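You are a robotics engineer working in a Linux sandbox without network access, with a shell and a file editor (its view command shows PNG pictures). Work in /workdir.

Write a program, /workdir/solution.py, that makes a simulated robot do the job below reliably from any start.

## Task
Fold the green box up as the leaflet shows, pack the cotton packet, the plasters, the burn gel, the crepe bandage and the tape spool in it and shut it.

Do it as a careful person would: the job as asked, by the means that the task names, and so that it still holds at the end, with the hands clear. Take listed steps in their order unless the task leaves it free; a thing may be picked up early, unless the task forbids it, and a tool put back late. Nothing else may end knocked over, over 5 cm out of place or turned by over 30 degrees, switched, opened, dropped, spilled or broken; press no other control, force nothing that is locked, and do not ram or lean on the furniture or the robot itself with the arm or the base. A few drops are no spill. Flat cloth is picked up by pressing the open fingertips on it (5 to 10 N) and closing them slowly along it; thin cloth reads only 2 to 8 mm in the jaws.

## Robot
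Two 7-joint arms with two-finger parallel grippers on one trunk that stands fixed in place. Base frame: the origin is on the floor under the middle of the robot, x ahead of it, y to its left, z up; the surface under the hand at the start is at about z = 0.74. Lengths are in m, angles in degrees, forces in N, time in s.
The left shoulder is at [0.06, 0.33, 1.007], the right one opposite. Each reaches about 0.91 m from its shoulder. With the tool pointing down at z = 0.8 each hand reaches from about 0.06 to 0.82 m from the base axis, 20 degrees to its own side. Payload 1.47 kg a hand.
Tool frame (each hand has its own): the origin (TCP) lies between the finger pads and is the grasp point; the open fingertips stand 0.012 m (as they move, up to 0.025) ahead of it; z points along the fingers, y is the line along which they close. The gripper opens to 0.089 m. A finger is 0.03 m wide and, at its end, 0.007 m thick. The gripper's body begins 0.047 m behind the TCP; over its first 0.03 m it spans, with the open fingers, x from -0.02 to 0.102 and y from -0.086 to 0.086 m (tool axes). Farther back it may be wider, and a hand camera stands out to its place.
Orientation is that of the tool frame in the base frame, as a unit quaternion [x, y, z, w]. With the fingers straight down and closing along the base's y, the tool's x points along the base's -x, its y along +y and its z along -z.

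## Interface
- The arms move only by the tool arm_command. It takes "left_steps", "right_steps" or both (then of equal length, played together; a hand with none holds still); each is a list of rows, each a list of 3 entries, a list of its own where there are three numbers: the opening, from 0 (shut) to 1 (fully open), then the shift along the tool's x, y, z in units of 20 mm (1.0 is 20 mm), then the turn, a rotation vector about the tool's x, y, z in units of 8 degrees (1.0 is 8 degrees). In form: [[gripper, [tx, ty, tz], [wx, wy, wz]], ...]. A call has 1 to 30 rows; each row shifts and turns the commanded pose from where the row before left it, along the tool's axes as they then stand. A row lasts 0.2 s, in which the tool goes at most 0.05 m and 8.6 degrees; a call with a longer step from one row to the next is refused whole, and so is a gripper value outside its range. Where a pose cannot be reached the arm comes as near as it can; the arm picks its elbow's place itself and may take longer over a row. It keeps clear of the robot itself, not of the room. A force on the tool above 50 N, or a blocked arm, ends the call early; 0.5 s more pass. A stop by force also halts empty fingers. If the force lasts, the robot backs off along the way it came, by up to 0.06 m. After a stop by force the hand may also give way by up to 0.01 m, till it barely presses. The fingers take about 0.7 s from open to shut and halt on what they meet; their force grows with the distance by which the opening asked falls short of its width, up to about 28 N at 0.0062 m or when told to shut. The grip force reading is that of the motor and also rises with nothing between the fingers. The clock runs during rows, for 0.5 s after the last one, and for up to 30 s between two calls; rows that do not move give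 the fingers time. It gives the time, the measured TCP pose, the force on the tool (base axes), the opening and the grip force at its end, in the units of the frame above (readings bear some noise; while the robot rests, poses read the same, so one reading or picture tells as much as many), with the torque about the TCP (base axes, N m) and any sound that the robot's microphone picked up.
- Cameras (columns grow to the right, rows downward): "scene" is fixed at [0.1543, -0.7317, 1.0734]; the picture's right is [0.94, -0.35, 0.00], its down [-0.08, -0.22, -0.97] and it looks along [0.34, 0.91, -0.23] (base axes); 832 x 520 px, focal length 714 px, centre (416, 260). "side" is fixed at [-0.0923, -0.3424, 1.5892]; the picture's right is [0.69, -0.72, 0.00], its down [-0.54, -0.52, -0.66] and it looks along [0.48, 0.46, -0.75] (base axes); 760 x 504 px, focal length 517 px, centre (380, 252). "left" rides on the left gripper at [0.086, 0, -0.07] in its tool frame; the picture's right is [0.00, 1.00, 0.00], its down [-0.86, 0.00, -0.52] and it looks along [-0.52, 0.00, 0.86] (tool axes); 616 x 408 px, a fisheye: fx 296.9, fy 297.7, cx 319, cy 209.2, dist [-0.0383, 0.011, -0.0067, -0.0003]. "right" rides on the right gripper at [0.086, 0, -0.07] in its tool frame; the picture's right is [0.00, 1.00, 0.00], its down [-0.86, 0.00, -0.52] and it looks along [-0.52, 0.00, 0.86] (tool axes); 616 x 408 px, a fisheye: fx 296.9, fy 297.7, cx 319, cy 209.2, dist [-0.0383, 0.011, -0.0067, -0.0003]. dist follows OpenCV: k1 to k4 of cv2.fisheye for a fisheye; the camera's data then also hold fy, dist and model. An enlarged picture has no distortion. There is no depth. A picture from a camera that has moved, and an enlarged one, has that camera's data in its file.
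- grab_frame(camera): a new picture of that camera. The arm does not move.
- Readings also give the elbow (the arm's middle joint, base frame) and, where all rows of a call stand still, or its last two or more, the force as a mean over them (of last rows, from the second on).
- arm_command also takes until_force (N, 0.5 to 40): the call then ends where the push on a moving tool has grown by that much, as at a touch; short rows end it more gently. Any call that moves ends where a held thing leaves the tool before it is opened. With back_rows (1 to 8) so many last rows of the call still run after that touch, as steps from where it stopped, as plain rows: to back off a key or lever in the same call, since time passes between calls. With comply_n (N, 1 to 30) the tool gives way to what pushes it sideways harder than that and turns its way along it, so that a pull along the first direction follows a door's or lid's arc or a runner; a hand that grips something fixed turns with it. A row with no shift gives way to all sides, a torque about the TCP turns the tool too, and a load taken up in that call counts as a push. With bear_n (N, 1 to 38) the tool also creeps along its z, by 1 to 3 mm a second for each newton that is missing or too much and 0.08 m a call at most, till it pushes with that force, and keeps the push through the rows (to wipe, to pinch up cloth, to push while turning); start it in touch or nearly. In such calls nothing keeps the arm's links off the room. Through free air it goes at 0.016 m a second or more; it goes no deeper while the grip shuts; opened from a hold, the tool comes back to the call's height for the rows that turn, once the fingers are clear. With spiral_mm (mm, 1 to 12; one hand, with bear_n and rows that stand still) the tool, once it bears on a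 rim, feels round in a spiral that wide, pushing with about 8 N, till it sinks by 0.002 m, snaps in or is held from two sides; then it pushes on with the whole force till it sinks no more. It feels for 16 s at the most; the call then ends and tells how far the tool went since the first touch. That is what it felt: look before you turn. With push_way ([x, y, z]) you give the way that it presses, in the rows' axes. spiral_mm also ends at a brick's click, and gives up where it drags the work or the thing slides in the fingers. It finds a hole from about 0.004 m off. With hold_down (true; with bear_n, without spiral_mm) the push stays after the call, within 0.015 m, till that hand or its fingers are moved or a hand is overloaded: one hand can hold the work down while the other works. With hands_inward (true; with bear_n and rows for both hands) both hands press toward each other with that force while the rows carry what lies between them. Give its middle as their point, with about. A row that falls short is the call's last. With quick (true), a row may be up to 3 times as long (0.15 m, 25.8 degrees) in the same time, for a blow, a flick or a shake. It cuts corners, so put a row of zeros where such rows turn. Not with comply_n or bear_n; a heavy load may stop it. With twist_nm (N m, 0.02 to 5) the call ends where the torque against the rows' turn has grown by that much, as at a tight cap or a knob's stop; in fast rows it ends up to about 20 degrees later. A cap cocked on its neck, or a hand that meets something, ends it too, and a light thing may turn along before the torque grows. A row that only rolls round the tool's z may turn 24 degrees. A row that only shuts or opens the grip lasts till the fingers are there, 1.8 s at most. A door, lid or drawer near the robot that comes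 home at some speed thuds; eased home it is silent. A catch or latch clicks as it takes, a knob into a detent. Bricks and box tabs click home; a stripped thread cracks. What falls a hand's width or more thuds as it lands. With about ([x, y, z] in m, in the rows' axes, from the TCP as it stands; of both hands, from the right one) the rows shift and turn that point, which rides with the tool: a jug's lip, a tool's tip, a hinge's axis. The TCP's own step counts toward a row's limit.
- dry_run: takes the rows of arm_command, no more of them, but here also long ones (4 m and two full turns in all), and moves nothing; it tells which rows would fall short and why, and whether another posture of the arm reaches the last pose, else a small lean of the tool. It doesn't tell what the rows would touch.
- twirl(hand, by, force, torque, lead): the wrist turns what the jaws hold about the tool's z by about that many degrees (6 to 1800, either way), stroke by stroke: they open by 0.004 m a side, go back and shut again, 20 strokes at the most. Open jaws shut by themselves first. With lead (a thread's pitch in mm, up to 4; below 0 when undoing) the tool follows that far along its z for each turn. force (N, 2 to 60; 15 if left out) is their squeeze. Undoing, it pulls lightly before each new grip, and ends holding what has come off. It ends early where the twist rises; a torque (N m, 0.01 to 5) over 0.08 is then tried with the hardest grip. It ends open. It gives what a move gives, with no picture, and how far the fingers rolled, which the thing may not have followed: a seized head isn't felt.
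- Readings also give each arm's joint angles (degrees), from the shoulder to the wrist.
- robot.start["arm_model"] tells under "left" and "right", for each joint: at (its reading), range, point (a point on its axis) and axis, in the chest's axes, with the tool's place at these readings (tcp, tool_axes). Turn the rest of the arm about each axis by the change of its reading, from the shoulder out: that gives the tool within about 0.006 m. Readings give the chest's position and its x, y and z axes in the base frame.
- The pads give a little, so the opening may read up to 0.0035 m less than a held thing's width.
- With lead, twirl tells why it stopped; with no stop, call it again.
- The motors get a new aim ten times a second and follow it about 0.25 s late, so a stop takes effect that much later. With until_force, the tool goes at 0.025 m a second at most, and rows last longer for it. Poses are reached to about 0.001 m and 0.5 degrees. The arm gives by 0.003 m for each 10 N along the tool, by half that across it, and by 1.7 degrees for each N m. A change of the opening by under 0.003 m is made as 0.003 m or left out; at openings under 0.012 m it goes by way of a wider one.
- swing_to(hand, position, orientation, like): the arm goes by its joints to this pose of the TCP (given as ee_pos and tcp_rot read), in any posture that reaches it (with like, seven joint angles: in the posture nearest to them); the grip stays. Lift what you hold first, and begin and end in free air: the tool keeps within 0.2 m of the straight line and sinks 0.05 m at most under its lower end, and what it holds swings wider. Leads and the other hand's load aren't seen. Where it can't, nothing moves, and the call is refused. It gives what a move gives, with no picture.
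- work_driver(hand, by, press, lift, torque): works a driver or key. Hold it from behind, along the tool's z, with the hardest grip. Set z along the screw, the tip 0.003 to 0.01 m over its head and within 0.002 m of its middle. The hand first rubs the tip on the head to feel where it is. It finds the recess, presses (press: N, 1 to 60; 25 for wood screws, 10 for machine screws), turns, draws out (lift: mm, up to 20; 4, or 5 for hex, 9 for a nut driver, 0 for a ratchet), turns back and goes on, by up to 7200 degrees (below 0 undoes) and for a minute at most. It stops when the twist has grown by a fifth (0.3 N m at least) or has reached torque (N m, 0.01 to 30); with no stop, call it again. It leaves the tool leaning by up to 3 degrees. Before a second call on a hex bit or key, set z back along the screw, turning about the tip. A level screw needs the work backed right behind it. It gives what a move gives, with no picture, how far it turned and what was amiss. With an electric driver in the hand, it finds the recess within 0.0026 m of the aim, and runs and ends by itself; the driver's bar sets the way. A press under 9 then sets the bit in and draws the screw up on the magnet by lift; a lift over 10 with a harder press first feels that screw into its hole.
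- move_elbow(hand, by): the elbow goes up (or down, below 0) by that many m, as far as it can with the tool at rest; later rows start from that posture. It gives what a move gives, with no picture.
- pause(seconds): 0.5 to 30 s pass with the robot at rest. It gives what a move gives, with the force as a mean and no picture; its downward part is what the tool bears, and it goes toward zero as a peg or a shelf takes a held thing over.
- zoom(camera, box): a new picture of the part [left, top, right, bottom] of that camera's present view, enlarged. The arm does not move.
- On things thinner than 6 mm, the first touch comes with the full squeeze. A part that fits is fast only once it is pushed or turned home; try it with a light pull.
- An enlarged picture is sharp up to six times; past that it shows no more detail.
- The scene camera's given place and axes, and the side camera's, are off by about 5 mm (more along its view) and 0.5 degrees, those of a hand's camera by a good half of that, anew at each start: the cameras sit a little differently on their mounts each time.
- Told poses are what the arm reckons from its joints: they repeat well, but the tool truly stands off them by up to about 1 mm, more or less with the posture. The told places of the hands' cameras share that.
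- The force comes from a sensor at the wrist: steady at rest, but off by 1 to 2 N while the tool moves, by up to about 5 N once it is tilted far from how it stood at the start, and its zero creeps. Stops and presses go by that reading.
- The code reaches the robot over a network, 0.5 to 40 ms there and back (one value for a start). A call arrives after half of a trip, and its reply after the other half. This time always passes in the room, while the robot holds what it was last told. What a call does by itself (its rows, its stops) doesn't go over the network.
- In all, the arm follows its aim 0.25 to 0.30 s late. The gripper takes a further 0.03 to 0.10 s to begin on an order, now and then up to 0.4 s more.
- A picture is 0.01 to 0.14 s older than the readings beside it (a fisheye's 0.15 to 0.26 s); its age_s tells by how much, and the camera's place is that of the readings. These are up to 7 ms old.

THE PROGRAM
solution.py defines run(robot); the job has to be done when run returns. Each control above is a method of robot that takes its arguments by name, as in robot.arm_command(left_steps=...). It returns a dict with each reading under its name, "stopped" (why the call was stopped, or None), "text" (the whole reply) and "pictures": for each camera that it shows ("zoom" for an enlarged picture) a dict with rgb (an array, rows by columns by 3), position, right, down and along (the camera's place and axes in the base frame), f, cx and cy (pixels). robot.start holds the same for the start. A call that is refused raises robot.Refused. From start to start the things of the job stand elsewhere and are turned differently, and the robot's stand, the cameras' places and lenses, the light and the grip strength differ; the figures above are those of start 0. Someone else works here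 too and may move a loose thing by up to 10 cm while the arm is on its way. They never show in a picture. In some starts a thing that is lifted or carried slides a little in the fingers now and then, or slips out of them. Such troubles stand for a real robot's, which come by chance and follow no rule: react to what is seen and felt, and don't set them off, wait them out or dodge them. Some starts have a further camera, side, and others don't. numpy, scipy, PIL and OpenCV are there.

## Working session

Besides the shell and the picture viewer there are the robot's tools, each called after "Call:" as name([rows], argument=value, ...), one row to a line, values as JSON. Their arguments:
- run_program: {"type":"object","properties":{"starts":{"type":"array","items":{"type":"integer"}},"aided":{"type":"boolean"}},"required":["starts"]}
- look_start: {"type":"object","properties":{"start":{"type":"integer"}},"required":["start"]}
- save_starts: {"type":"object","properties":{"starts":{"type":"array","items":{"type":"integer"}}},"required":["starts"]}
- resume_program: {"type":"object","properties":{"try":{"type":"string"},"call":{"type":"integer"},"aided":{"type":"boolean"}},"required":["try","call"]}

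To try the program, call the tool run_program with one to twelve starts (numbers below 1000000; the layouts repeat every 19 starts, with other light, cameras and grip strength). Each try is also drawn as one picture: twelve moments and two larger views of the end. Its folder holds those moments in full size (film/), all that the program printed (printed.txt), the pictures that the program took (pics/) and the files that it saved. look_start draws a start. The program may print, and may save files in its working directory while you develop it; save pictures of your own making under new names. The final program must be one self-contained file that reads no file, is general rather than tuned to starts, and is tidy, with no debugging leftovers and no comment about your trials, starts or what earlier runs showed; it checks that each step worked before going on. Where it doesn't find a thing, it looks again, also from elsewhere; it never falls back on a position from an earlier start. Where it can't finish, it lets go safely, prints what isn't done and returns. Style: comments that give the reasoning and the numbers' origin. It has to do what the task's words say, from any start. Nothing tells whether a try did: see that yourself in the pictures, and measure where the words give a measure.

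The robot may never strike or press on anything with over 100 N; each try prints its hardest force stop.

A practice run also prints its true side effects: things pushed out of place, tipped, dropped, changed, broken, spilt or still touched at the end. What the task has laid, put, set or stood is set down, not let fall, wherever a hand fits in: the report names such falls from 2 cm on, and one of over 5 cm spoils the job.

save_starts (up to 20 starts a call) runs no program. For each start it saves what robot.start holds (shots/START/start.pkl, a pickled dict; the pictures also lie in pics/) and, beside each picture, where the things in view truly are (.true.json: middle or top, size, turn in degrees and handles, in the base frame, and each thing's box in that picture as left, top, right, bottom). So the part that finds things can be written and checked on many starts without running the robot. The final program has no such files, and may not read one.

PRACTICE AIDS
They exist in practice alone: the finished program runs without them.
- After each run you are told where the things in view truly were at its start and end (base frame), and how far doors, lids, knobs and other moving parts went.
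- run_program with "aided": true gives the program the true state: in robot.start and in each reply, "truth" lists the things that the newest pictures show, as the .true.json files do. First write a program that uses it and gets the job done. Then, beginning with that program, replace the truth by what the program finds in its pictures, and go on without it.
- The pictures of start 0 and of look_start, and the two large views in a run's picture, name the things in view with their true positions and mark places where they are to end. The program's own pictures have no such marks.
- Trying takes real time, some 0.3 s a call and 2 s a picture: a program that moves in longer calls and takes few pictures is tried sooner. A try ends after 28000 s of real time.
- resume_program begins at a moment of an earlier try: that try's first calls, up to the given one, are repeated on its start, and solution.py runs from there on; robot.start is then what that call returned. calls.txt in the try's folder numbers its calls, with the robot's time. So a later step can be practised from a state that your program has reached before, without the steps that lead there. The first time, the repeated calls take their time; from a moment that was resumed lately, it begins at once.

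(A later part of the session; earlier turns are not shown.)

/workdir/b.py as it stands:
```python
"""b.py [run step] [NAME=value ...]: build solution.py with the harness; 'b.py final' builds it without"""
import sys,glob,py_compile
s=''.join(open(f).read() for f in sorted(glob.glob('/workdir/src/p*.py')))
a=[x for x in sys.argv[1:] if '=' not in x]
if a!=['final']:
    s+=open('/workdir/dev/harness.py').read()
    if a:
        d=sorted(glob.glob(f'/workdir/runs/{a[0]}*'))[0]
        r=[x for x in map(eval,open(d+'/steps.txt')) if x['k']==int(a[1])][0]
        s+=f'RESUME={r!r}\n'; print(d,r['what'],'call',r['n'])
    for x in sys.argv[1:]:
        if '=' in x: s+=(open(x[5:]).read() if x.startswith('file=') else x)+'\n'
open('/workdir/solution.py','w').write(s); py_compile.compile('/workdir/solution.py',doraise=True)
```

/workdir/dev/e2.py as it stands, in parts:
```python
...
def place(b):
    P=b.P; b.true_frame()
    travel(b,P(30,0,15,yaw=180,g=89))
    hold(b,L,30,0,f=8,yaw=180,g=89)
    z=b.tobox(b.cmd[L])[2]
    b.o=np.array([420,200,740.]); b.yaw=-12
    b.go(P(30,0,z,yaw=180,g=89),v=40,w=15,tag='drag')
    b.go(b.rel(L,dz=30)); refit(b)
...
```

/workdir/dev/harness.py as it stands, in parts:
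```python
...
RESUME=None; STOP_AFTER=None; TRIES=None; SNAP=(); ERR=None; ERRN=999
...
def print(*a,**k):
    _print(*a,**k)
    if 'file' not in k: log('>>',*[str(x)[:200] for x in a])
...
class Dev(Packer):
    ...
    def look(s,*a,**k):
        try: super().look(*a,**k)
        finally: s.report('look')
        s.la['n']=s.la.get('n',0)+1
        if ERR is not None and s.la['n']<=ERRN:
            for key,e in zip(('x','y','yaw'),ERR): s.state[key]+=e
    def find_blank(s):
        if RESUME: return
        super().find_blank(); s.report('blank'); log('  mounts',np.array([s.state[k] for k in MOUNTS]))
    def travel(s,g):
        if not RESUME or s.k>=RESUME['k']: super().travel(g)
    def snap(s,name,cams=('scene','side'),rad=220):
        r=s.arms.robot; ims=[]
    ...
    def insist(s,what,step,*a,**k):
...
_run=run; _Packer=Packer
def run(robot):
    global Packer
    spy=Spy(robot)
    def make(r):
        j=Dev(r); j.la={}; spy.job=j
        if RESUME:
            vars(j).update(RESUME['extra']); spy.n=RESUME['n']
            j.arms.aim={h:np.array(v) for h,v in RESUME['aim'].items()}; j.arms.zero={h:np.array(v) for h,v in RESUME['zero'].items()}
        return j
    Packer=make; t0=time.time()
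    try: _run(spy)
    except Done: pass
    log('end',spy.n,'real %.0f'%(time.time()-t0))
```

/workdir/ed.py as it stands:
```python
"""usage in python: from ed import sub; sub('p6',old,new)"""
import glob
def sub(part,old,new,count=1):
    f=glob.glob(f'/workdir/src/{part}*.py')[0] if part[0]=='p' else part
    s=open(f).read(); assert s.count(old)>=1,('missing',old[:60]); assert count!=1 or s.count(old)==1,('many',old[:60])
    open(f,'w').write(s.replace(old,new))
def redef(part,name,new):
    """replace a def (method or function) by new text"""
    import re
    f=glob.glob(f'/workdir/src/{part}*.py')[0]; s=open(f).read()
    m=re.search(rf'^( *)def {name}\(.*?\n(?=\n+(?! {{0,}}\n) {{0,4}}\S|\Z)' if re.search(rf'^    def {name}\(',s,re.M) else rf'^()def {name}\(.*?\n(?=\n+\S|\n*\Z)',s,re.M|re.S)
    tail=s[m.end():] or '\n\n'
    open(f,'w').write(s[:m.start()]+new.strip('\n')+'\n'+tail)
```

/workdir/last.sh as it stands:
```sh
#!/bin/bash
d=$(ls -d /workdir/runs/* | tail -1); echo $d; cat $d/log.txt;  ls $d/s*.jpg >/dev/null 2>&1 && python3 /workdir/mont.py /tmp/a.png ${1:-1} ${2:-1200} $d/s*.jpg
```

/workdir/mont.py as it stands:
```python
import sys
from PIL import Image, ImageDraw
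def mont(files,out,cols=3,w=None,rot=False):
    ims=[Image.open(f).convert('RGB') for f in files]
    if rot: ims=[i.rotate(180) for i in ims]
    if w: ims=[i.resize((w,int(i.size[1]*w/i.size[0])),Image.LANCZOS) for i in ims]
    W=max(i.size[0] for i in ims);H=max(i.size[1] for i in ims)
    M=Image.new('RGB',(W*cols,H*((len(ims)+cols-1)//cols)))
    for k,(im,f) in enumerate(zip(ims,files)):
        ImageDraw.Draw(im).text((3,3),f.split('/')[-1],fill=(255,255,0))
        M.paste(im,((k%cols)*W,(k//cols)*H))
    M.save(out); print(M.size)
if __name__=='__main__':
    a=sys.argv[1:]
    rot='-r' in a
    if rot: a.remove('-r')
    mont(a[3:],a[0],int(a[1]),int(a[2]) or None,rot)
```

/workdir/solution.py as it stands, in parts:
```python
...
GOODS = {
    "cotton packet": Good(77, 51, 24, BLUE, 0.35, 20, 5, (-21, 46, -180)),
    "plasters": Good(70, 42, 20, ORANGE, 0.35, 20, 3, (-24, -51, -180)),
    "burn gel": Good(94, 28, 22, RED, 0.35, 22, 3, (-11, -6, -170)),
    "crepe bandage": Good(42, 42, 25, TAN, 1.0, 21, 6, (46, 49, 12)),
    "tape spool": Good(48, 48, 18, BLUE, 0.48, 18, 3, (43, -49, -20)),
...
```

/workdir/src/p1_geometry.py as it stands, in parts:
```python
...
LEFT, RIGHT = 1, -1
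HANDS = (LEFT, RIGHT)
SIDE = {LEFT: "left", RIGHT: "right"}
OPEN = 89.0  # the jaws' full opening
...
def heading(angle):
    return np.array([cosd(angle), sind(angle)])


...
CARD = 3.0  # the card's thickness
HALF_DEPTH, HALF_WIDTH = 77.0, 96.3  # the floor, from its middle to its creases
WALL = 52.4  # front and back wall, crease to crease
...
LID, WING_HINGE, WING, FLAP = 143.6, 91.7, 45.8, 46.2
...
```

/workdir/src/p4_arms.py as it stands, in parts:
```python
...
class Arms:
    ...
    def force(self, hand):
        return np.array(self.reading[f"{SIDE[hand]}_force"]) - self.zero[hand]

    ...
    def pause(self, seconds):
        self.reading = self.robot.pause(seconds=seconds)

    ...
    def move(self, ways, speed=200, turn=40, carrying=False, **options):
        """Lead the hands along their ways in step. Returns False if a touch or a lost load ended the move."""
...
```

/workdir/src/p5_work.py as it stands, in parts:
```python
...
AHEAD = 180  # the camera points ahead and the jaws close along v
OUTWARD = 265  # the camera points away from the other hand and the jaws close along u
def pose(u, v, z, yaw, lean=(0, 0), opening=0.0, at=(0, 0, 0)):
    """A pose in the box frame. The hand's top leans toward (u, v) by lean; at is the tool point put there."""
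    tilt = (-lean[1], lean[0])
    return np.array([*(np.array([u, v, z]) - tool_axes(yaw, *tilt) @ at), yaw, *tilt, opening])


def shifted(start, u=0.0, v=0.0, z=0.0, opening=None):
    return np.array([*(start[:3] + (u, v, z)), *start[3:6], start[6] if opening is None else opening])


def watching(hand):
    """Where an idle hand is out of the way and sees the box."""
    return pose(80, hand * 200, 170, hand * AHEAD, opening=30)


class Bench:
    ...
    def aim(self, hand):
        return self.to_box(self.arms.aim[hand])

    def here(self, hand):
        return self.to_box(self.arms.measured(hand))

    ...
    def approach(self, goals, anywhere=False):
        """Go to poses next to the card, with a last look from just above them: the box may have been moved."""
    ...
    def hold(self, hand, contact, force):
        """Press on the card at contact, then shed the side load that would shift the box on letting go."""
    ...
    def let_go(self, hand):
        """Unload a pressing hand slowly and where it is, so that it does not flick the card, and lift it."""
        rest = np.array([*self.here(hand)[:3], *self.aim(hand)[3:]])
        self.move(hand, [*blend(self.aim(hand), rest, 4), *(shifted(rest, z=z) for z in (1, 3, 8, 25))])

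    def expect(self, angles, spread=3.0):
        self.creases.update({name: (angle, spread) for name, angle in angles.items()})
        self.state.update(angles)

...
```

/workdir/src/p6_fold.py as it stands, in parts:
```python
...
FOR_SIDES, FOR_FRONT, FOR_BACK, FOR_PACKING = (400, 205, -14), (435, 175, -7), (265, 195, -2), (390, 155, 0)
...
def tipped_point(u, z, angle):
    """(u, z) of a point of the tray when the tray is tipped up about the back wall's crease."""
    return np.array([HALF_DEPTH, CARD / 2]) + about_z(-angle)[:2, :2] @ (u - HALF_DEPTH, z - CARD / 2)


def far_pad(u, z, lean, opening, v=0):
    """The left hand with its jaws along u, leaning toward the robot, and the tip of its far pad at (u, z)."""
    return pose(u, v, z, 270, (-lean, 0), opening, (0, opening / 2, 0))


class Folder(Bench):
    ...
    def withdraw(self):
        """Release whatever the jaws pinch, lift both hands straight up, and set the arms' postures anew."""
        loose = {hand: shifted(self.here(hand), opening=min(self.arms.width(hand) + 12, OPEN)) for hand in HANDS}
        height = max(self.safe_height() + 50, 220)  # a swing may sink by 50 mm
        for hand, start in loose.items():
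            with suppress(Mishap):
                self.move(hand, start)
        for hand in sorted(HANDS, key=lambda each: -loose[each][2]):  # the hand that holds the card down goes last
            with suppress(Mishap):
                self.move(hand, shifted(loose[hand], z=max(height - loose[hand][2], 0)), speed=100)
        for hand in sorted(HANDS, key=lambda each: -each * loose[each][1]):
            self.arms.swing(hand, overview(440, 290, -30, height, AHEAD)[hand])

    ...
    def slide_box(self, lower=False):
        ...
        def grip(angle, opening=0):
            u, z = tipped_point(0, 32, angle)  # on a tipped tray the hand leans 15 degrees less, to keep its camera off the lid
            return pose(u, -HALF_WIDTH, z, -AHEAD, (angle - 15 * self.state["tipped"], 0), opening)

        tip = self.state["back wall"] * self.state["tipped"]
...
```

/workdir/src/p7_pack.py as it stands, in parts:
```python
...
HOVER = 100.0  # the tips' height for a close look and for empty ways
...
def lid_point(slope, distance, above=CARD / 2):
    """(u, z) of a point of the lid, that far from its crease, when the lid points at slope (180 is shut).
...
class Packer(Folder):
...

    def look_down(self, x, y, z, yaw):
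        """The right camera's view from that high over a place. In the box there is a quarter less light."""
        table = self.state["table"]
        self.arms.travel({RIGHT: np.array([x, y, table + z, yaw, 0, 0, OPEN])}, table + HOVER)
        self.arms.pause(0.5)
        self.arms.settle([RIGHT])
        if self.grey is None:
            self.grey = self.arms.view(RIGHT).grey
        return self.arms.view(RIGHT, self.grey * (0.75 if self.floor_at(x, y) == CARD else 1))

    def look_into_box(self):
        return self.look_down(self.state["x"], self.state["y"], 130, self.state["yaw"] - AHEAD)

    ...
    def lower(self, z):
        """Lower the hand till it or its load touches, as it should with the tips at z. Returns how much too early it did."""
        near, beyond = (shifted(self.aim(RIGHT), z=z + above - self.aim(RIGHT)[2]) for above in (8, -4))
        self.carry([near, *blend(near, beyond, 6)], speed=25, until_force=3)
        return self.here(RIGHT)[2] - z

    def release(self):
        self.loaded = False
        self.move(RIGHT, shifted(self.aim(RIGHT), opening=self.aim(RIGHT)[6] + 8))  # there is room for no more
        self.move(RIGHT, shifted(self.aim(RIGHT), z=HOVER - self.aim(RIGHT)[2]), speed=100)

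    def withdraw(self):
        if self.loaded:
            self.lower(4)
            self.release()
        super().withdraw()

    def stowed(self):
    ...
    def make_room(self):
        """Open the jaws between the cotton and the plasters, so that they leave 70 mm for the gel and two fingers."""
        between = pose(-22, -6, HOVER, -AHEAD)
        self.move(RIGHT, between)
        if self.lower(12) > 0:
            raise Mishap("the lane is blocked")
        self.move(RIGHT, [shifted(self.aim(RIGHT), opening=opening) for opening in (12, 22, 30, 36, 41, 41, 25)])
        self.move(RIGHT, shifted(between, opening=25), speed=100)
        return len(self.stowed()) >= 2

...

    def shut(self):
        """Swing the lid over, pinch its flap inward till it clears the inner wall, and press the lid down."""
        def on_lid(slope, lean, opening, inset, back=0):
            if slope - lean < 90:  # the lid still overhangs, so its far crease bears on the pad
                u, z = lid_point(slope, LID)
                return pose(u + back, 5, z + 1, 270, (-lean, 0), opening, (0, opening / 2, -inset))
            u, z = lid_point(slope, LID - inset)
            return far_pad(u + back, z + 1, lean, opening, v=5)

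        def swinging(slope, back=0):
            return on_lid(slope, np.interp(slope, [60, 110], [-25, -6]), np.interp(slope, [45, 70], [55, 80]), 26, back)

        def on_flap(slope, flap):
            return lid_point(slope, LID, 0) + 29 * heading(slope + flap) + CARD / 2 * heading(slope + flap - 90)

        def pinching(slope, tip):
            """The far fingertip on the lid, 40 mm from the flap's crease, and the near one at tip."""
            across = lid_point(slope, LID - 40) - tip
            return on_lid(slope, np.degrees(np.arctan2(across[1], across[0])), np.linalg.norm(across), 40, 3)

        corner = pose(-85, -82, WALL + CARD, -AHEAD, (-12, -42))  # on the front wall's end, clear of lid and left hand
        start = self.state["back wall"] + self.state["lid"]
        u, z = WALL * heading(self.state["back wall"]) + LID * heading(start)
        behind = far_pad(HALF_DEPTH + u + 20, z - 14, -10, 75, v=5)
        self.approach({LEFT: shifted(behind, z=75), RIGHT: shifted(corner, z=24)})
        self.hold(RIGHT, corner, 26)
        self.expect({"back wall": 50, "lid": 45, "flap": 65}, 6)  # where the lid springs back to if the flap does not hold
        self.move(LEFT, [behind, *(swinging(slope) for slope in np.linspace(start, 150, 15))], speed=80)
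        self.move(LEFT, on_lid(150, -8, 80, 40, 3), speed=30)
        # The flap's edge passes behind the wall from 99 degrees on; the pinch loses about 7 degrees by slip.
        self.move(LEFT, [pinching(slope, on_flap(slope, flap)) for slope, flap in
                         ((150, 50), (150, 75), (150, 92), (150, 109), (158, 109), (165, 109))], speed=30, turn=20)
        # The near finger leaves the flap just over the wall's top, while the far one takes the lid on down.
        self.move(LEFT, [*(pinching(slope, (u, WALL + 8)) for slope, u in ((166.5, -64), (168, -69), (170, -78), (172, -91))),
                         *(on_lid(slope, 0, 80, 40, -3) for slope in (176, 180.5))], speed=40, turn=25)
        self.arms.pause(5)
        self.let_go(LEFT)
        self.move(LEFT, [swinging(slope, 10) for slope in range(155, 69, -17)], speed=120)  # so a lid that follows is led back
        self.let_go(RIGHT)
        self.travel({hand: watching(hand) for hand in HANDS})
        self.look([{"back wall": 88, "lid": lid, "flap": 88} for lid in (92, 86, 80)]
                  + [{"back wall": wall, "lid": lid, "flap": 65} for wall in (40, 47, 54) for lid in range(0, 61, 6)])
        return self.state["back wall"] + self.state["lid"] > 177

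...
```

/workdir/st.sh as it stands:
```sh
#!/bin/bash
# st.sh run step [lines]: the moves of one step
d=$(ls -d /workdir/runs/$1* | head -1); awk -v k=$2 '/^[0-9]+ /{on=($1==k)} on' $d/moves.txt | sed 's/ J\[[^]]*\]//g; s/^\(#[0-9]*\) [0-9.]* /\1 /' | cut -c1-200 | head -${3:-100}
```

```bash
cd /workdir && ./last.sh >/dev/null; ./st.sh 090 26
```

```text
26 shutting the lid #469 t689
#470 L [212,4.6,206.2] F [0,-0.2,0.3] g74.1/0.1 R [-85.4,-81.2,206] F [0.8,-0.9,-0.5] g0.0/22.7 FW=90 WT=93 IW=86 BW=38 FLAP=56 LS=91 LBE=87 LW=91 RS=91 RBE=89 RW=90 box [392,155,0,0] 
  look 473 [391,154,-0] q0.97 err [-0.8,-0.7,-0.2] FW=89(90) WT=93(93) IW=87(86) BW=37(38) FLAP=58(56) LS=92 LFE=89 LBE=90 LW=90(91) RS=94(91) RFE=89 RBE=90 RW=91(90)
#474 L [211,5.1,191.3] F [0,0.4,0] g74.1/0.0 R [-83.8,-81.3,79.6] F [0.2,0,0.1] g0.0/22.7 LFE=90 
#475 R [-83.4,-80.5,54.3] F [-1.9,-1.9,9.2] g0.0/23.1 
#476 R [-83.1,-80.3,53.7] F [-1.3,-3.3,18.4] g0.0/22.5 
#477 R [-82.9,-80.2,53.4] F [-1,-4.7,26.8] g0.0/22.6 
#478 R [-83.4,-80.2,53.6] F [0,0.6,23.1] g0.0/23.2 
#479 L [-37.9,4.4,150.4] F [1.6,0.1,0] g80.7/0.6 other [-1.5,0.1,23.8] LID=40 FLAP=49 box [392,156,2,0] 
#480 L [-64.7,4.1,120.1] F [0.5,-0.6,0.5] g80.7/0.2 other [-0.8,0.1,23.5] LID=60 
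#481 L [-49.4,5,114.5] F [0.3,-0.2,0.2] g80.7/1.1 other [-0.2,0.4,23.3] 
#482 L [-38.9,4,77.1] F [-2.3,2.5,8.8] g44.9/4.1 other [0.2,0.7,23] LID=77 FLAP=92 box [392,155,0,0] 
   moved cotton packet [-40,6,1] 1
   moved plasters [-12,10,1] 1
   moved burn gel [-26,11,1] 1
   moved crepe bandage [-40,25,1] 1
   moved tape spool [-18,26,2] 1
#483 L [-64.1,4.7,61.7] F [8.1,3.8,8.2] g82.3/0.6 other [-5.7,-4.4,26.9] LID=72 FLAP=98 box [365,169,1,14] 
#485 L [-66.5,4.3,86.5] F [0.1,0.4,-0.4] g80.0/0.6 other [-4.1,-4,26.7] LID=76 FLAP=92 
#486 L [115.1,5.5,173.5] F [0.2,-0.2,-0.2] g80.0/0.0 other [-4.9,-4,27.2] 
#487 R [-84.8,-82.8,78.7] F [-0.1,-0.2,-0.1] g0.0/22.6 LID=45 FLAP=59 box [365,171,0,15] 
#488 L [79,200.6,233.4] F [0,0.3,-0.1] g30.4/0.2 R [80.2,-199.9,233.8] F [-0.8,0.9,0.3] g30.0/0.1 BW=50 
  look 491 [364,171,15] q0.99 err [-1.3,0.2,0.1] BW=50(50) LID=44(44)
>> Not right yet: shutting the lid.
#492 L [79.2,200.7,239.3] F [-0.2,0.3,-0.3] g30.4/0.2 R [0.2,-95.5,240.4] F [-0.5,1,0.1] g33.1/0.1 
  look 495 [364,170,15] q0.99 err [-1,-1.2,-0]
#496 L [79.3,200,169.9] F [0.3,0.2,0.4] g30.0/0.1 R [9.4,-92.5,44.9] F [2.6,-0.9,16.5] g33.1/0.1 BW=-0 LID=101 FLAP=89 RBE=94 
#497 R [9.5,-92.6,44.8] F [2.8,-0.7,15.8] g3.1/25.3 RBE=97 box [365,173,1,14] 
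   moved cotton packet [28,0,7] 3
   moved burn gel [16,-4,5] 3
   moved crepe bandage [28,-15,6] 3
   moved tape spool [9,-17,2] 3
#498 R [5.3,-86.8,44.7] F [-0.5,4.6,16.4] g3.1/24.8 box [383,167,5,2] 
#499 R [5.4,-88.8,44.1] F [-1.7,1.1,17.4] g32.0/0.2 FLAP=96 box [383,167,7,2] 
#500 L [-0.3,229,239.1] F [0.2,0.4,-0.1] g30.4/0.0 R [0.8,-97.1,239.4] F [-0.2,-0.1,-0.1] g32.0/0.1 LID=54 FLAP=57 RBE=91 box [382,166,0,2] 
  look 503 [387,165,2] q0.78 err [5.3,-0.3,0.1] FW=82 BW=14 LID=60(54) FLAP=67(57) LW=97(90) RW=84(88)
#504 L [151.6,4.9,217.9] F [0.1,0.4,0.3] g74.9/0.2 R [-84.7,-82.7,215.9] F [0.7,-1,0] g0.0/22.8 
  look 507 [381,165,2] q0.79 err [-1.6,-0.8,0.1] FW=90(90) LID=42(54) FLAP=65(57) LW=90(90) RW=96(88)
#508 L [151.3,5.2,217.4] F [0,-0.2,-0.1] g74.9/0.0 R [-85.5,-80.9,79] F [0,0,-0.2] g0.0/22.5 
#509 R [-84.7,-80.1,55] F [-2.3,-2.5,10.5] g0.0/22.2 
#510 R [-84.2,-79.8,54.2] F [-2.3,-3.9,20.7] g0.0/22.8 
#511 R [-84.4,-79.8,54.2] F [-1,-4.1,24.4] g0.0/22.6 
#512 R [-84.4,-79.8,54.2] F [0.7,-0.2,24.2] g0.0/22.8 
#513 L [-63.7,4.1,119] F [0,-0.1,0.5] g81.1/0.1 other [0.4,-0.1,24.4] BW=17 
#514 L [-48.1,4.5,113.5] F [-0.4,0,0.4] g81.1/0.0 other [0.5,-0.1,24.2] 
#515 L [-38,4.1,72.5] F [-0.1,0,0.5] g43.7/0.0 other [0.5,0.1,24] 
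#516 L [-69.3,3.7,55] F [-0.3,-0.1,0.3] g80.0/0.0 other [0.3,-0.1,24.4] 
#518 L [-68.6,2.7,80.4] F [-0.1,0,0.4] g80.0/0.1 other [0.7,-0.2,24.3] 
#519 L [115.9,4.7,173.2] F [-0.8,-0.1,0.3] g80.0/0.0 other [-0.7,-0.4,24.5] LID=49 
#520 R [-85.9,-79.2,78.7] F [-0.4,-0.1,-0.2] g0.0/22.3 
#521 L [79.8,199.9,233.2] F [-0.2,-0.2,0.1] g30.4/0.0 R [79.3,-200.2,232.8] F [-1.1,1.1,-0.1] g29.6/0.0 
  look 524 [382,166,2] q0.91 err [-0.6,-0.3,0.1] LID=49(49) FLAP=68(56) RW=97(88)
>> Not right yet: shutting the lid.
#525 L [179.5,4.8,210] F [-0.2,0.2,0.3] g75.3/0.1 R [-85.9,-82.1,208.7] F [-0.2,-0.1,-0.2] g0.0/23.1 BW=13 
  look 528 [382,165,2] q0.96 err [-0.6,-0.8,0] BW=10(13) FLAP=54(56) RW=87(88)
#529 L [179.4,5.7,205.5] F [-0.3,-0.3,0.1] g75.3/0.1 R [-84.1,-81.6,79.3] F [0,0,0.2] g0.0/22.6 
#530 R [-84.2,-80.1,55] F [-1.9,-3.2,10.6] g0.0/23.0 
#531 R [-84,-80.2,54.5] F [-1.8,-4.3,20] g0.0/22.6 
#532 R [-84,-80.2,54.4] F [-1.8,-2.2,24.5] g0.0/23.1 
#533 L [-63.4,4.9,118.5] F [0,-0.8,0.2] g80.7/0.0 other [-1.6,-2,24.9] BW=17 
#534 L [-48.1,5.6,112.9] F [-0.4,-0.1,0.2] g80.7/0.0 other [-1.3,-1.6,24.3] 
#535 L [-38.7,4.7,72.1] F [0.1,-0.4,-0.1] g43.3/0.1 other [-1.5,-1.8,24.7] 
#536 L [-69.3,4.8,54.5] F [-0.2,-0.2,0.2] g79.6/0.1 other [-1.6,-1.6,24.4] 
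#538 L [-68.5,3.6,77.7] F [-0.7,-0.2,-0.1] g79.6/0.1 other [-1.6,-1.5,24.4] 
#539 L [115.6,4.8,171.7] F [0.3,-0.3,0.4] g79.6/0.0 other [-1.9,-1.5,24.6] 
#540 R [-83.2,-79.6,79.2] F [-0.1,0,-0.5] g0.0/22.5 box [384,168,0,2] 
#541 L [79.9,200.2,231.3] F [-0.4,-0.2,0.1] g30.0/0.1 R [80.3,-200.6,233.5] F [-0.5,1.1,0.3] g30.0/0.1 
  look 544 [383,168,2] q0.91 err [-0.5,-0.1,-0.1] FLAP=68(56) RW=97(88)
>> Not right yet: shutting the lid.
#545 L [179.4,4.7,207.1] F [-0.4,-0.3,0.2] g75.3/0.1 R [-84.6,-82,209.7] F [0.2,0,-0.2] g0.0/21.1 BW=13 
  look 548 [383,167,2] q0.96 err [-0.6,-0.6,-0.1] FLAP=54(56) RW=86(88)
#549 L [178.7,5,205.2] F [0.3,-0.4,0] g75.3/0.0 R [-84.4,-81.4,79.2] F [-0.1,-0.2,0.3] g0.0/19.9 
#550 R [-84.1,-80.8,55] F [-1.9,-3.2,11.4] g0.0/20.7 
#551 R [-84.1,-80.6,54.5] F [-2.1,-3.6,19.8] g0.0/21.1 
#552 R [-84.1,-80.7,54.2] F [-1.6,-2.8,24.8] g0.0/20.2 
#553 R [-84.1,-80.6,54.3] F [0.5,0.8,23.4] g0.0/20.4 
#554 L [-64.5,3.7,118.5] F [0.3,-0.4,-0.3] g78.4/0.1 other [0.4,0.9,23.4] BW=17 
#555 L [-49.2,4,112.9] F [0,-0.4,-0.2] g78.4/0.1 other [0.5,1,23.2] 
#556 L [-39.2,3.7,72.7] F [0.3,-0.2,-0.4] g43.7/0.0 other [-0.3,-0.4,24.7] 
#557 L [-69.6,3.5,54.9] F [0,0.1,-0.2] g80.3/0.0 other [0.1,0.8,23.4] 
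#559 L [-69.6,2,79.5] F [0,0.5,-0.2] g80.3/0.1 other [-0.5,0.5,23.9] 
#560 L [115.2,4.4,173.3] F [0.5,-0.1,0] g80.3/0.1 other [-0.8,0.6,23.9] 
#561 R [-83.9,-80.8,79] F [-0.1,0.1,0] g0.0/20.7 
#562 L [78.6,199.7,233.7] F [-0.1,-0.3,-0.4] g30.4/0.1 R [79.7,-200.8,233.9] F [-1.1,1.3,0.1] g30.4/0.0 
  look 565 [384,168,2] q0.92 err [-0.2,0.1,-0.3] RW=97(88)
>> Not right yet: shutting the lid.
>> Stopped: shutting the lid failed.
end 569 real 272
```

```bash
cd /workdir && python3 - <<'E'
from ed import *
redef('p7','shut','''
    def shut(self):
        """Swing the lid over, pinch its flap inward till it clears the inner wall, and press the lid down."""
        def on_lid(slope, lean, opening, inset, back=0):
            if slope - lean < 90:  # the lid still overhangs, so its far crease bears on the pad
                u, z = lid_point(slope, LID)
                return pose(u + back, 5, z + 1, 270, (-lean, 0), opening, (0, opening / 2, -inset))
            u, z = lid_point(slope, LID - inset)
            return far_pad(u + back, z + 1, lean, opening, v=5)

        def swinging(slope, back=0):
            return on_lid(slope, np.interp(slope, [60, 110], [-25, -6]), np.interp(slope, [45, 70], [55, 80]), 26, back)

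        def on_flap(slope, flap):
            return lid_point(slope, LID, 0) + 29 * heading(slope + flap) + CARD / 2 * heading(slope + flap - 90)

        def pinching(slope, tip):
            """The far fingertip on the lid, 40 mm from the flap's crease, and the near one at tip."""
            across = lid_point(slope, LID - 40) - tip
            return on_lid(slope, np.degrees(np.arctan2(across[1], across[0])), np.linalg.norm(across), 40, 5)

        corner = pose(-85, -82, WALL + CARD, -AHEAD, (-12, -42))  # on the front wall's end, clear of lid and left hand
        start = self.state["back wall"] + self.state["lid"]
        crease = (HALF_DEPTH, CARD / 2) + WALL * heading(self.state["back wall"]) + LID * heading(start)
        behind = far_pad(crease[0] + 20, crease[1] - 15, -10, 75, v=5)
        self.approach({LEFT: shifted(behind, z=75), RIGHT: shifted(corner, z=24)})
        self.hold(RIGHT, corner, 26)

        self.expect({"back wall": 50, "lid": 45, "flap": 60}, 6)  # where the lid springs back to if the flap does not hold
        du, dz = crease - lid_point(start, LID, 0)  # a lid that has sprung back starts off the arc
        self.move(LEFT, [behind, *(shifted(swinging(slope), u=du * share, z=dz * share)
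                                   for slope, share in np.linspace((start, 1), (150, 0), 15))], speed=80)
        # The flap's edge passes behind the wall from 99 degrees on; the pinch loses about 7 degrees by slip.
        tuck = [on_lid(150, -8, 80, 40, 5), *(pinching(slope, on_flap(slope, flap)) for slope, flap in
                                              ((150, 50), (150, 75), (150, 92), (150, 109), (158, 109), (165, 109)))]
        self.move(LEFT, tuck, speed=30, turn=20)
        if self.force(LEFT)[2] < 5:  # 1 N if the flap hangs free, 9 N if it has come down on the wall
            # The near finger leaves the flap just over the wall's top, while the far one takes the lid on down.
            self.move(LEFT, [*(pinching(slope, (u, WALL + 8)) for slope, u in ((166.5, -64), (168, -69), (170, -78), (172, -91))),
                             *(on_lid(slope, 0, 80, 40, -3) for slope in (176, 180.5))], speed=40, turn=25)
            self.arms.pause(5)
            self.let_go(LEFT)
        else:
            self.move(LEFT, tuck[::-1], speed=60)
        self.move(LEFT, [swinging(slope, 10) for slope in range(155, 69, -17)], speed=120)  # so a lid that follows is led back
        self.let_go(RIGHT)
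        self.travel({hand: watching(hand) for hand in HANDS})
        self.look([{"back wall": 88, "lid": lid, "flap": 88} for lid in (92, 86, 80)]
                  + [{"back wall": wall, "lid": lid, "flap": 60} for wall in (30, 40, 50) for lid in range(0, 61, 6)])
        return self.state["back wall"] + self.state["lid"] > 177
''')
sub('p6','''            u, z = tipped_point(0, 32, angle)  # on a tipped tray the hand leans 15 degrees less, to keep its camera off the lid
            return pose(u, -HALF_WIDTH, z, -AHEAD, (angle - 15 * self.state["tipped"], 0), opening)
''','''            """To keep its camera off the lid, the hand leans 15 degrees less than a tipped tray, or turns round."""
            if self.state["lid"] > 15:
                return pose(-25, -HALF_WIDTH, 32, 0, opening=opening)
            u, z = tipped_point(0, 32, angle)
            return pose(u, -HALF_WIDTH, z, -AHEAD, (angle - 15 * self.state["tipped"], 0), opening)
''')
E
cat > /tmp/x2.py <<'E'
_shut=Packer.shut
def shut(s):
    r=_shut(s)
    if not r and s.place[0]==390: s.place=(372,170,3)
    return r
Dev.shut=shut
E
python3 b.py 083_start13 26 "ERR=(-8,0,0)" ERRN=1 "SNAP=(26,)" file=/tmp/x2.py
```

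```text
/workdir/runs/083_start13 shutting the lid call 469
```

Call:
resume_program(try="083_start13", call=469, aided=true)

```text
start 13: the program ran to its end; ended at 759 s after 40 calls; force stops 0; side effects: none; picture: runs/091_start13/film.png
truly, at the start (base frame, m): green box middle [0.394, 0.187, 0.741], turned -97.0 degrees; cotton packet middle [0.522, -0.061, 0.761], turned -83.0 degrees; green box inside top [0.396, 0.187, 0.743], turned -97.0 degrees; plasters middle [0.439, -0.15, 0.759], turned -97.0 degrees; burn gel middle [0.331, -0.101, 0.76], turned -87.0 degrees; crepe bandage middle [0.521, -0.157, 0.761], turned -91.0 degrees; tape spool middle [0.425, -0.052, 0.758], turned -91.0 degrees; green box back wall middle [0.497, 0.174, 0.741], turned to -0.0 degrees (shut 90.0, open 0.0); green box right side middle [0.379, 0.065, 0.741], turned to 0.0 degrees (shut 90.0, open 0.0); green box right back ear middle [0.48, 0.052, 0.741], turned to 0.0 degrees (shut 90.0, open 0.0); goods board middle [0.429, -0.102, 0.744], turned -91.0 degrees; green box front wall middle [0.292, 0.2, 0.741], turned to -0.0 degrees (shut 90.0, open 0.0); green box left side middle [0.41, 0.309, 0.741], turned to 0.0 degrees (shut 90.0, open 0.0); green box lid middle [0.594, 0.162, 0.741], turned to 0.0 degrees (shut 90.0, open 0.0); green box left back ear middle [0.511, 0.296, 0.741], turned to 0.0 degrees (shut 90.0, open 0.0); green box right front ear middle [0.277, 0.078, 0.741], turned to -0.0 degrees (shut 90.0, open 0.0)
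truly, at the end (base frame, m): green box middle [0.393, 0.156, 0.741], turned -90.0 degrees; green box left lid wing middle [0.398, 0.248, 0.772], turned to 89.6 degrees (shut 90.0, open 0.0); green box left side middle [0.393, 0.252, 0.768], turned to 90.7 degrees (shut 90.0, open 0.0); green box right lid wing middle [0.397, 0.063, 0.772], turned to 88.8 degrees (shut 90.0, open 0.0); goods board middle [0.429, -0.102, 0.744], turned -91.0 degrees; green box right side middle [0.392, 0.06, 0.768], turned to 90.8 degrees (shut 90.0, open 0.0); green box right back ear middle [0.466, 0.089, 0.768], turned to 89.5 degrees (shut 90.0, open 0.0); green box lid middle [0.4, 0.156, 0.792], turned to 94.0 degrees (shut 90.0, open 0.0); green box back wall middle [0.47, 0.155, 0.768], turned to 87.7 degrees (shut 90.0, open 0.0); green box wall top middle [0.319, 0.156, 0.794], turned to 92.8 degrees (shut 90.0, open 0.0); box leaflet middle [0.686, 0.554, 0.873], turned -87.0 degrees; green box lid flap middle [0.327, 0.156, 0.768], turned to 85.8 degrees (shut 90.0, open 0.0); green box inner wall middle [0.323, 0.156, 0.768], turned to 86.4 degrees (shut 90.0, open 0.0); green box front wall middle [0.316, 0.156, 0.768], turned to 89.5 degrees (shut 90.0, open 0.0)
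truly, parts that move: green box back wall turns from 90 (shut) to 0 (open) degrees: -0 at the start, -0 to 87.7 on the way, 87.7 at the end; green box right side turns from 90 (shut) to 0 (open) degrees: 0 at the start, 0 to 90.8 on the way, 90.8 at the end; green box right back ear turns from 90 (shut) to 0 (open) degrees: 0 at the start, 0 to 89.5 on the way, 89.5 at the end; green box front wall turns from 90 (shut) to 0 (open) degrees: -0 at the start, -0 to 90 on the way, 89.5 at the end; green box left side turns from 90 (shut) to 0 (open) degrees: 0 at the start, 0 to 90.8 on the way, 90.7 at the end; green box lid turns from 90 (shut) to 0 (open) degrees: 0 at the start, -0.3 to 94 on the way, 94 at the end; green box left back ear turns from 90 (shut) to 0 (open) degrees: 0 at the start, 0 to 89.5 on the way, 89.5 at the end; green box right front ear turns from 90 (shut) to 0 (open) degrees: -0 at the start, -0 to -0 on the way, -0 at the end
Trouble with shutting the lid: the right hand has no hold on the box
The box is folded, packed and shut.
```

```bash
cd /workdir && ./last.sh >/dev/null; ./st.sh 091 26 | grep -v '^#[0-9]* R \[-8'
```

```text
26 shutting the lid #469 t689
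#470 L [212.2,4.7,205.2] F [-0.1,0.1,0] g74.1/0.1 R [-85.2,-81.2,205.6] F [0.6,-1.4,-0.6] g0.0/22.7 FW=90 WT=93 IW=86 BW=38 FLAP=56 LS=91 LBE=87 LW=91 RS=91 RBE=89 RW=90 box [392,155,0,0] 
  look 473 [391,154,-0] q0.97 err [-1,-0.6,-0.2] FW=90(90) WT=93(93) IW=87(86) BW=37(38) FLAP=58(56) LS=92 LFE=89 LBE=89 LW=90(91) RS=94(91) RFE=89 RBE=90 RW=91(90)
#474 L [211.4,5.1,193] F [0.2,0.1,0] g74.1/0.1 R [-85.3,-81.8,79.9] F [0.2,0.2,0.1] g0.0/22.5 LFE=90 
>> Trouble with shutting the lid: the right hand has no hold on the box
#479 L [211.1,5.2,194] F [0.2,-0.1,0.1] g86.2/0.0 
#481 L [210.6,5.6,251.5] F [-0.2,0.2,-0.1] g86.2/0.2 
#483 R [58.2,-184.9,238.3] F [-0.9,1.3,0.4] g12.1/0.0 
#484 L [56.2,135.3,250] F [0,-0.2,0] g86.2/0.1 
#485 L [215.9,5,200.3] F [0.4,0.5,0.2] g75.7/0.1 R [-85.7,-82.1,200.5] F [0.7,-1,-0.3] g0.0/22.4 
  look 488 [392,154,-0] q0.87 err [-0.4,-0.8,-0.3] RW=105(90)
#489 L [216.5,5.2,187.1] F [0,-0.5,0.2] g75.7/0.2 R [-84.5,-81.7,79.6] F [0.3,-0.3,-0.1] g0.0/22.5 
#494 L [-36.3,5.3,148.4] F [0.9,-0.1,0.3] g80.3/0.6 other [-1.3,-1.7,24.8] LID=39 
#495 L [-63.7,5.3,117.6] F [1,0.1,0.9] g80.3/0.5 other [-1.1,-1.4,24.5] LID=59 
#496 L [-37.3,4.9,71] F [-3.6,0.3,1] g44.1/1.8 other [-0.4,-0.3,23.3] LID=79 FLAP=107 
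#497 L [-68.7,4.6,54] F [0.7,-0.3,0.6] g80.3/0.2 other [-1.1,-1.3,24.5] LID=93 FLAP=87 
#499 L [-67.3,5.2,77.5] F [0.1,0.1,-0.6] g80.0/0.1 other [-1,-1.3,24.5] 
#500 L [115.9,5.6,173.6] F [0,-0.8,0.3] g80.0/0.1 other [-1.6,-1.5,25] BW=88 
#502 L [79.6,200.7,235.9] F [0.3,-0.1,-0.2] g29.6/0.0 R [80.6,-200.8,237.8] F [-0.5,1.2,0.1] g29.6/0.1 
  look 505 [391,156,-0] q0.99 err [-1.6,0.2,-0.4] BW=88(88) LID=92(94) FLAP=88 RW=92(89)
>> The box is folded,packed and shut.
end 509 real 69
```

```bash
cd /workdir && python3 - <<'E'
from ed import *
sub('p7','corner = pose(-85,','corner = pose(-84,')
sub('p7','(176, 180.5)','(176, 180)')
E
cat >> /tmp/x2.py <<'E'
def hold(s,*a):
    Packer_.hold(s,*a)
    if s.place[0]==390: s.state['x']-=8
Packer_=Packer
Dev.hold=hold
E
python3 b.py 083_start13 26 "SNAP=(26,)" file=/tmp/x2.py
```

```text
/workdir/runs/083_start13 shutting the lid call 469
```

Call:
resume_program(try="083_start13", call=469, aided=true)

```text
start 13: the program ran to its end; ended at 792 s after 57 calls; force stops 0; side effects: none; picture: runs/092_start13/film.png
truly, at the start (base frame, m): green box middle [0.394, 0.187, 0.741], turned -97.0 degrees; cotton packet middle [0.522, -0.061, 0.761], turned -83.0 degrees; green box inside top [0.396, 0.187, 0.743], turned -97.0 degrees; plasters middle [0.439, -0.15, 0.759], turned -97.0 degrees; burn gel middle [0.331, -0.101, 0.76], turned -87.0 degrees; crepe bandage middle [0.521, -0.157, 0.761], turned -91.0 degrees; tape spool middle [0.425, -0.052, 0.758], turned -91.0 degrees; green box back wall middle [0.497, 0.174, 0.741], turned to -0.0 degrees (shut 90.0, open 0.0); green box right side middle [0.379, 0.065, 0.741], turned to 0.0 degrees (shut 90.0, open 0.0); green box right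 back ear middle [0.48, 0.052, 0.741], turned to 0.0 degrees (shut 90.0, open 0.0); goods board middle [0.429, -0.102, 0.744], turned -91.0 degrees; green box front wall middle [0.292, 0.2, 0.741], turned to -0.0 degrees (shut 90.0, open 0.0); green box left side middle [0.41, 0.309, 0.741], turned to 0.0 degrees (shut 90.0, open 0.0); green box lid middle [0.594, 0.162, 0.741], turned to 0.0 degrees (shut 90.0, open 0.0); green box left back ear middle [0.511, 0.296, 0.741], turned to 0.0 degrees (shut 90.0, open 0.0); green box right front ear middle [0.277, 0.078, 0.741], turned to -0.0 degrees (shut 90.0, open 0.0)
truly, at the end (base frame, m): green box middle [0.376, 0.172, 0.741], turned -87.0 degrees; plasters middle [0.354, 0.114, 0.753], turned 3.0 degrees; green box left lid wing middle [0.375, 0.265, 0.775], turned to 89.4 degrees (shut 90.0, open 0.0); green box right lid wing middle [0.384, 0.08, 0.775], turned to 88.4 degrees (shut 90.0, open 0.0); green box left side middle [0.371, 0.268, 0.768], turned to 90.7 degrees (shut 90.0, open 0.0); green box right side middle [0.38, 0.076, 0.768], turned to 90.4 degrees (shut 90.0, open 0.0); goods board middle [0.429, -0.102, 0.744], turned -91.0 degrees; green box right back ear middle [0.452, 0.109, 0.768], turned to 89.5 degrees (shut 90.0, open 0.0); green box lid middle [0.383, 0.173, 0.795], turned to 91.7 degrees (shut 90.0, open 0.0); green box back wall middle [0.453, 0.176, 0.768], turned to 87.5 degrees (shut 90.0, open 0.0); green box right front ear middle [0.306, 0.102, 0.768], turned to 89.6 degrees (shut 90.0, open 0.0); green box wall top middle [0.302, 0.169, 0.794], turned to 92.7 degrees (shut 90.0, open 0.0); green box lid flap middle [0.311, 0.169, 0.774], turned to 87.9 degrees (shut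 90.0, open 0.0); green box inner wall middle [0.306, 0.169, 0.768], turned to 86.5 degrees (shut 90.0, open 0.0); green box front wall middle [0.299, 0.169, 0.768], turned to 89.5 degrees (shut 90.0, open 0.0); box leaflet middle [0.686, 0.554, 0.873], turned -87.0 degrees
truly, parts that move: green box back wall turns from 90 (shut) to 0 (open) degrees: -0 at the start, -0 to 87.5 on the way, 87.5 at the end; green box right side turns from 90 (shut) to 0 (open) degrees: 0 at the start, 0 to 90.8 on the way, 90.4 at the end; green box right back ear turns from 90 (shut) to 0 (open) degrees: 0 at the start, 0 to 89.6 on the way, 89.5 at the end; green box front wall turns from 90 (shut) to 0 (open) degrees: -0 at the start, -0 to 90.5 on the way, 89.5 at the end; green box left side turns from 90 (shut) to 0 (open) degrees: 0 at the start, 0 to 90.8 on the way, 90.7 at the end; green box lid turns from 90 (shut) to 0 (open) degrees: 0 at the start, -0.3 to 91.7 on the way, 91.7 at the end; green box left back ear turns from 90 (shut) to 0 (open) degrees: 0 at the start, 0 to 89.5 on the way, 89.5 at the end; green box right front ear turns from 90 (shut) to 0 (open) degrees: -0 at the start, -0 to 89.6 on the way, 89.6 at the end
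Not right yet: shutting the lid.
The box is folded, packed and shut.
```

```bash
cd /workdir && ./last.sh >/dev/null; ./st.sh 092 26 | grep -v '^#[0-9]* R \[-8'
```

```text
26 shutting the lid #469 t689
#470 L [211.5,5.2,205.8] F [-0.1,0,0.2] g74.1/0.1 R [-83.7,-81.5,206.1] F [0.4,-1.1,-0.3] g0.0/22.7 FW=90 WT=93 IW=86 BW=38 FLAP=56 LS=91 LBE=87 LW=91 RS=91 RBE=89 RW=90 box [392,155,0,0] 
  look 473 [391,154,-0] q0.97 err [-0.9,-0.7,-0.2] FW=89(90) WT=93(93) IW=87(86) BW=37(38) FLAP=58(56) LS=92 LFE=89 LBE=90 LW=90(91) RS=94(91) RFE=89 RBE=90 RW=91(90)
#474 L [212.5,4.7,192.3] F [-0.1,0.3,0] g74.1/0.1 R [-83.5,-81,79.4] F [0.4,0,0] g0.0/22.5 
#479 L [-37.5,5.6,151.4] F [1.6,-0.1,0.2] g80.3/0.8 other [-0.8,-1.4,25] LID=41 FLAP=51 LFE=90 
#480 L [-63.9,6,121] F [0.9,0.1,0.7] g80.3/0.3 other [-1,-1.6,25.3] LID=60 
#481 L [-36.7,4.9,78.5] F [-1.3,2.9,8.3] g45.2/3.9 other [-1.2,-1.7,25.8] LID=76 FLAP=90 
#482 L [-31.2,5.9,111.8] F [-0.8,1,0.5] g43.7/1.2 LID=67 FLAP=83 box [394,156,0,0] row 5 (left hand): the held thing left the tool; the comman
#483 R [-73.8,-79.6,54.4] F [-0.3,-0.2,28] g0.0/22.7 
#484 L [-45.9,4.9,113.5] F [0.8,0.2,0.6] g80.0/0.5 other [-0.5,-0.1,28.2] LID=64 FLAP=57 
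#485 L [115,5.4,173.4] F [0.2,-0.1,-0.3] g80.0/0.1 other [-0.8,0.1,27.9] BW=49 LID=39 
#486 R [-73.3,-80.1,76.7] F [0.3,-0.3,-0.2] g0.0/23.1 
#487 L [79.9,199.4,237] F [0.2,0,-0.2] g30.4/0.2 R [81.2,-199.7,235.6] F [-0.6,0.9,-0.2] g29.6/0.1 
  look 490 [391,156,-0] q1.00 err [-2.5,0.1,-0.5] BW=48 LID=39(39)
>> Not right yet: shutting the lid.
#491 L [80.1,201.1,243.8] F [0.1,0.3,-0.3] g30.4/0.0 R [-24.8,-95.7,242.1] F [-0.3,0.9,0] g32.4/0.1 
  look 494 [391,156,-1] q0.94 err [-2.6,-0.1,-0.6] FLAP=47(57)
#495 L [80.5,199.6,170.4] F [0,0.1,0.3] g30.4/0.1 R [-24.9,-95.9,32] F [-0.3,0.2,0.2] g32.4/0.1 
#496 R [-25.1,-96.2,31.9] F [-0.5,0.2,0] g2.7/24.8 
   moved cotton packet [-23,13,0] 0
   moved plasters [-15,14,0] 0
   moved burn gel [-19,14,0] 0
   moved crepe bandage [-22,17,-1] 0
   moved tape spool [-17,17,0] 0
#497 R [-25.3,-95.8,31.8] F [-0.2,-0.9,1.6] g2.7/25.4 box [375,171,0,3] 
#498 R [-25,-96.3,31.7] F [-0.2,-0.1,-0.3] g32.0/0.0 
#499 L [111.1,179.4,250.3] F [0.2,0,0.3] g30.4/0.0 R [-25.2,-96.8,250.2] F [-0.1,-0.3,-0.2] g32.0/0.1 
  look 502 [373,171,3] q0.96 err [-2.1,-0.1,-0.3] FLAP=56(57)
#503 L [103.5,4,249.6] F [-0.2,0.4,0.5] g74.5/0.1 R [-84.2,-82.1,245.1] F [0.7,-1,-0.1] g0.0/23.2 
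  look 506 [375,170,3] q0.98 err [0,-0.7,-0.1]
#507 L [103.4,5.2,250.5] F [-0.2,-0.3,-0.6] g74.9/0.1 R [-83.9,-82.1,79.6] F [-0.1,0.1,-0.1] g0.0/22.6 
#512 L [-64.1,5.5,120] F [0.4,-0.3,0.4] g80.3/0.5 other [-1.1,-0.4,24.4] LID=62 
#513 L [-37.7,5,73.8] F [-2.1,-0.9,0.7] g44.1/1.2 other [-1.1,-0.4,24.6] LID=78 FLAP=105 
#514 L [-70.1,5.4,57.3] F [0.9,-0.2,1] g80.3/0.7 other [-1,-0.4,24.6] LID=92 FLAP=88 
#516 L [-70.6,5.9,82.9] F [0.3,-0.1,-0.7] g80.0/0.0 other [-0.8,-0.3,24.4] 
#517 L [115.4,5.2,173.4] F [0.3,-0.6,-0.3] g80.0/0.2 other [-1.2,-0.3,24.4] BW=88 
#519 L [80.5,200.8,238.3] F [0.4,-0.4,-0.3] g30.4/0.1 R [79.5,-200.1,238.4] F [-0.7,0.9,0.2] g29.6/0.0 
  look 522 [374,172,3] q0.98 err [-1.3,-0.4,-0.2] BW=89(88) LID=90(92) FLAP=88
>> The box is folded,packed and shut.
end 526 real 155
```

```bash
cd /workdir && python3 - <<'E'
from ed import *
sub('p7','''(176, 180))], speed=40, turn=25)
''','''(176, 179))], speed=40, turn=25)
            self.move(LEFT, shifted(self.aim(LEFT), z=max(WALL + CARD - self.here(LEFT)[2], -5)))  # flush with the walls
''')
redef('p6','fold','''
    def plan(self):
        """The leaflet's steps up to where the lid goes down, each as (what, method, arguments)."""
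        return [
            ("bringing the blank into reach", self.bring, FOR_SIDES),
            *((f"raising the {SIDE[hand]} side", self.raise_side, hand) for hand in HANDS),
            ("bringing the front into reach", self.bring, FOR_FRONT),
            *((f"folding in the {SIDE[hand]} front ear", self.fold_front_ear, hand) for hand in (RIGHT, LEFT)),
            ("squaring the sides", self.square_sides),
            ("lifting the front strip", self.lift_front),
            ("creasing the front wall", self.crease_front),
            ("locking the inner wall", self.roll_front),
            ("bringing the back into reach", self.bring, FOR_BACK),
            *((f"folding in the {SIDE[hand]} back ear", self.fold_back_ear, hand) for hand in HANDS),
            ("folding the back wall", self.tip_tray),
            *((f"raising the {SIDE[hand]} wing", self.raise_wing, hand) for hand in HANDS),
            ("creasing the flap", self.raise_flap),
            ("setting the tray down", self.bring, FOR_PACKING, True),
        ]
''')
redef('p7','work','''
    def plan(self):
        packing = [(f"packing the {name}", self.pack, name) for name in GOODS]
        return [*super().plan(), *packing[:2], ("making room for the burn gel", self.make_room), *packing[2:],
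                ("checking the packed goods", self.tidy), ("shutting the lid", self.shut)]
''')
redef('p7','run','''
def run(robot):
    packer = Packer(robot)
    plan = packer.plan()
    try:
        packer.find_blank()
        while plan:
            packer.insist(*plan[0])
            del plan[0]
        print("The box is folded, packed and shut.")
    except (GiveUp, Mishap, robot.Refused) as reason:
        print(f"Stopped: {reason}. Not done: {'; '.join(step[0] for step in plan)}.")
        packer.withdraw()
''')
sub('p7','''        if self.loaded:
            self.lower(4)
            self.release()
        super().withdraw()
''','''        with suppress(Mishap):
            if self.loaded:
                self.lower(4)
                self.release()
        self.loaded = False
        super().withdraw()
''')
sub('p7','''    def look_down(self, x, y, z, yaw):
        """The right camera's view from that high over a place. In the box there is a quarter less light."""
        table = self.state["table"]
''','''    def look_down(self, x, y, z, yaw):
        """The right camera's view from that high over a place. In the box there is a quarter less light."""
        if self.aim(LEFT)[1] < 220:
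            self.travel({LEFT: pose(0, 240, 170, OUTWARD, opening=OPEN)})
        table = self.state["table"]
''')
sub('p7','''        """Open the jaws between the cotton and the plasters, so that they leave 70 mm for the gel and two fingers."""
        between = pose(-22, -6, HOVER, -AHEAD)
        self.move(RIGHT, between)
''','''        """Open the jaws between the cotton and the plasters, so that they leave room for the gel and two fingers."""
        between = pose(-22, -6, HOVER, -AHEAD)
        self.look_into_box()
        self.look()
        self.move(RIGHT, between)
''')
sub('dev/harness.py','''    def travel(s,g):
        if not RESUME or s.k>=RESUME['k']: super().travel(g)
''','')
E
tail -30 src/p7_pack.py; python3 b.py "SNAP=(25,26)"
```

```text
            self.let_go(LEFT)
        else:
            self.move(LEFT, tuck[::-1], speed=60)
        self.move(LEFT, [swinging(slope, 10) for slope in range(155, 69, -17)], speed=120)  # so a lid that follows is led back
        self.let_go(RIGHT)
        self.travel({hand: watching(hand) for hand in HANDS})
        self.look([{"back wall": 88, "lid": lid, "flap": 88} for lid in (92, 86, 80)]
                  + [{"back wall": wall, "lid": lid, "flap": 60} for wall in (30, 40, 50) for lid in range(0, 61, 6)])
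        return self.state["back wall"] + self.state["lid"] > 177

    def plan(self):
        packing = [(f"packing the {name}", self.pack, name) for name in GOODS]
        return [*super().plan(), *packing[:2], ("making room for the burn gel", self.make_room), *packing[2:],
                ("checking the packed goods", self.tidy), ("shutting the lid", self.shut)]


def run(robot):
    packer = Packer(robot)
    plan = packer.plan()
    try:
        packer.find_blank()
        while plan:
            packer.insist(*plan[0])
            del plan[0]
        print("The box is folded, packed and shut.")
    except (GiveUp, Mishap, robot.Refused) as reason:
        print(f"Stopped: {reason}. Not done: {'; '.join(step[0] for step in plan)}.")
        packer.withdraw()
```

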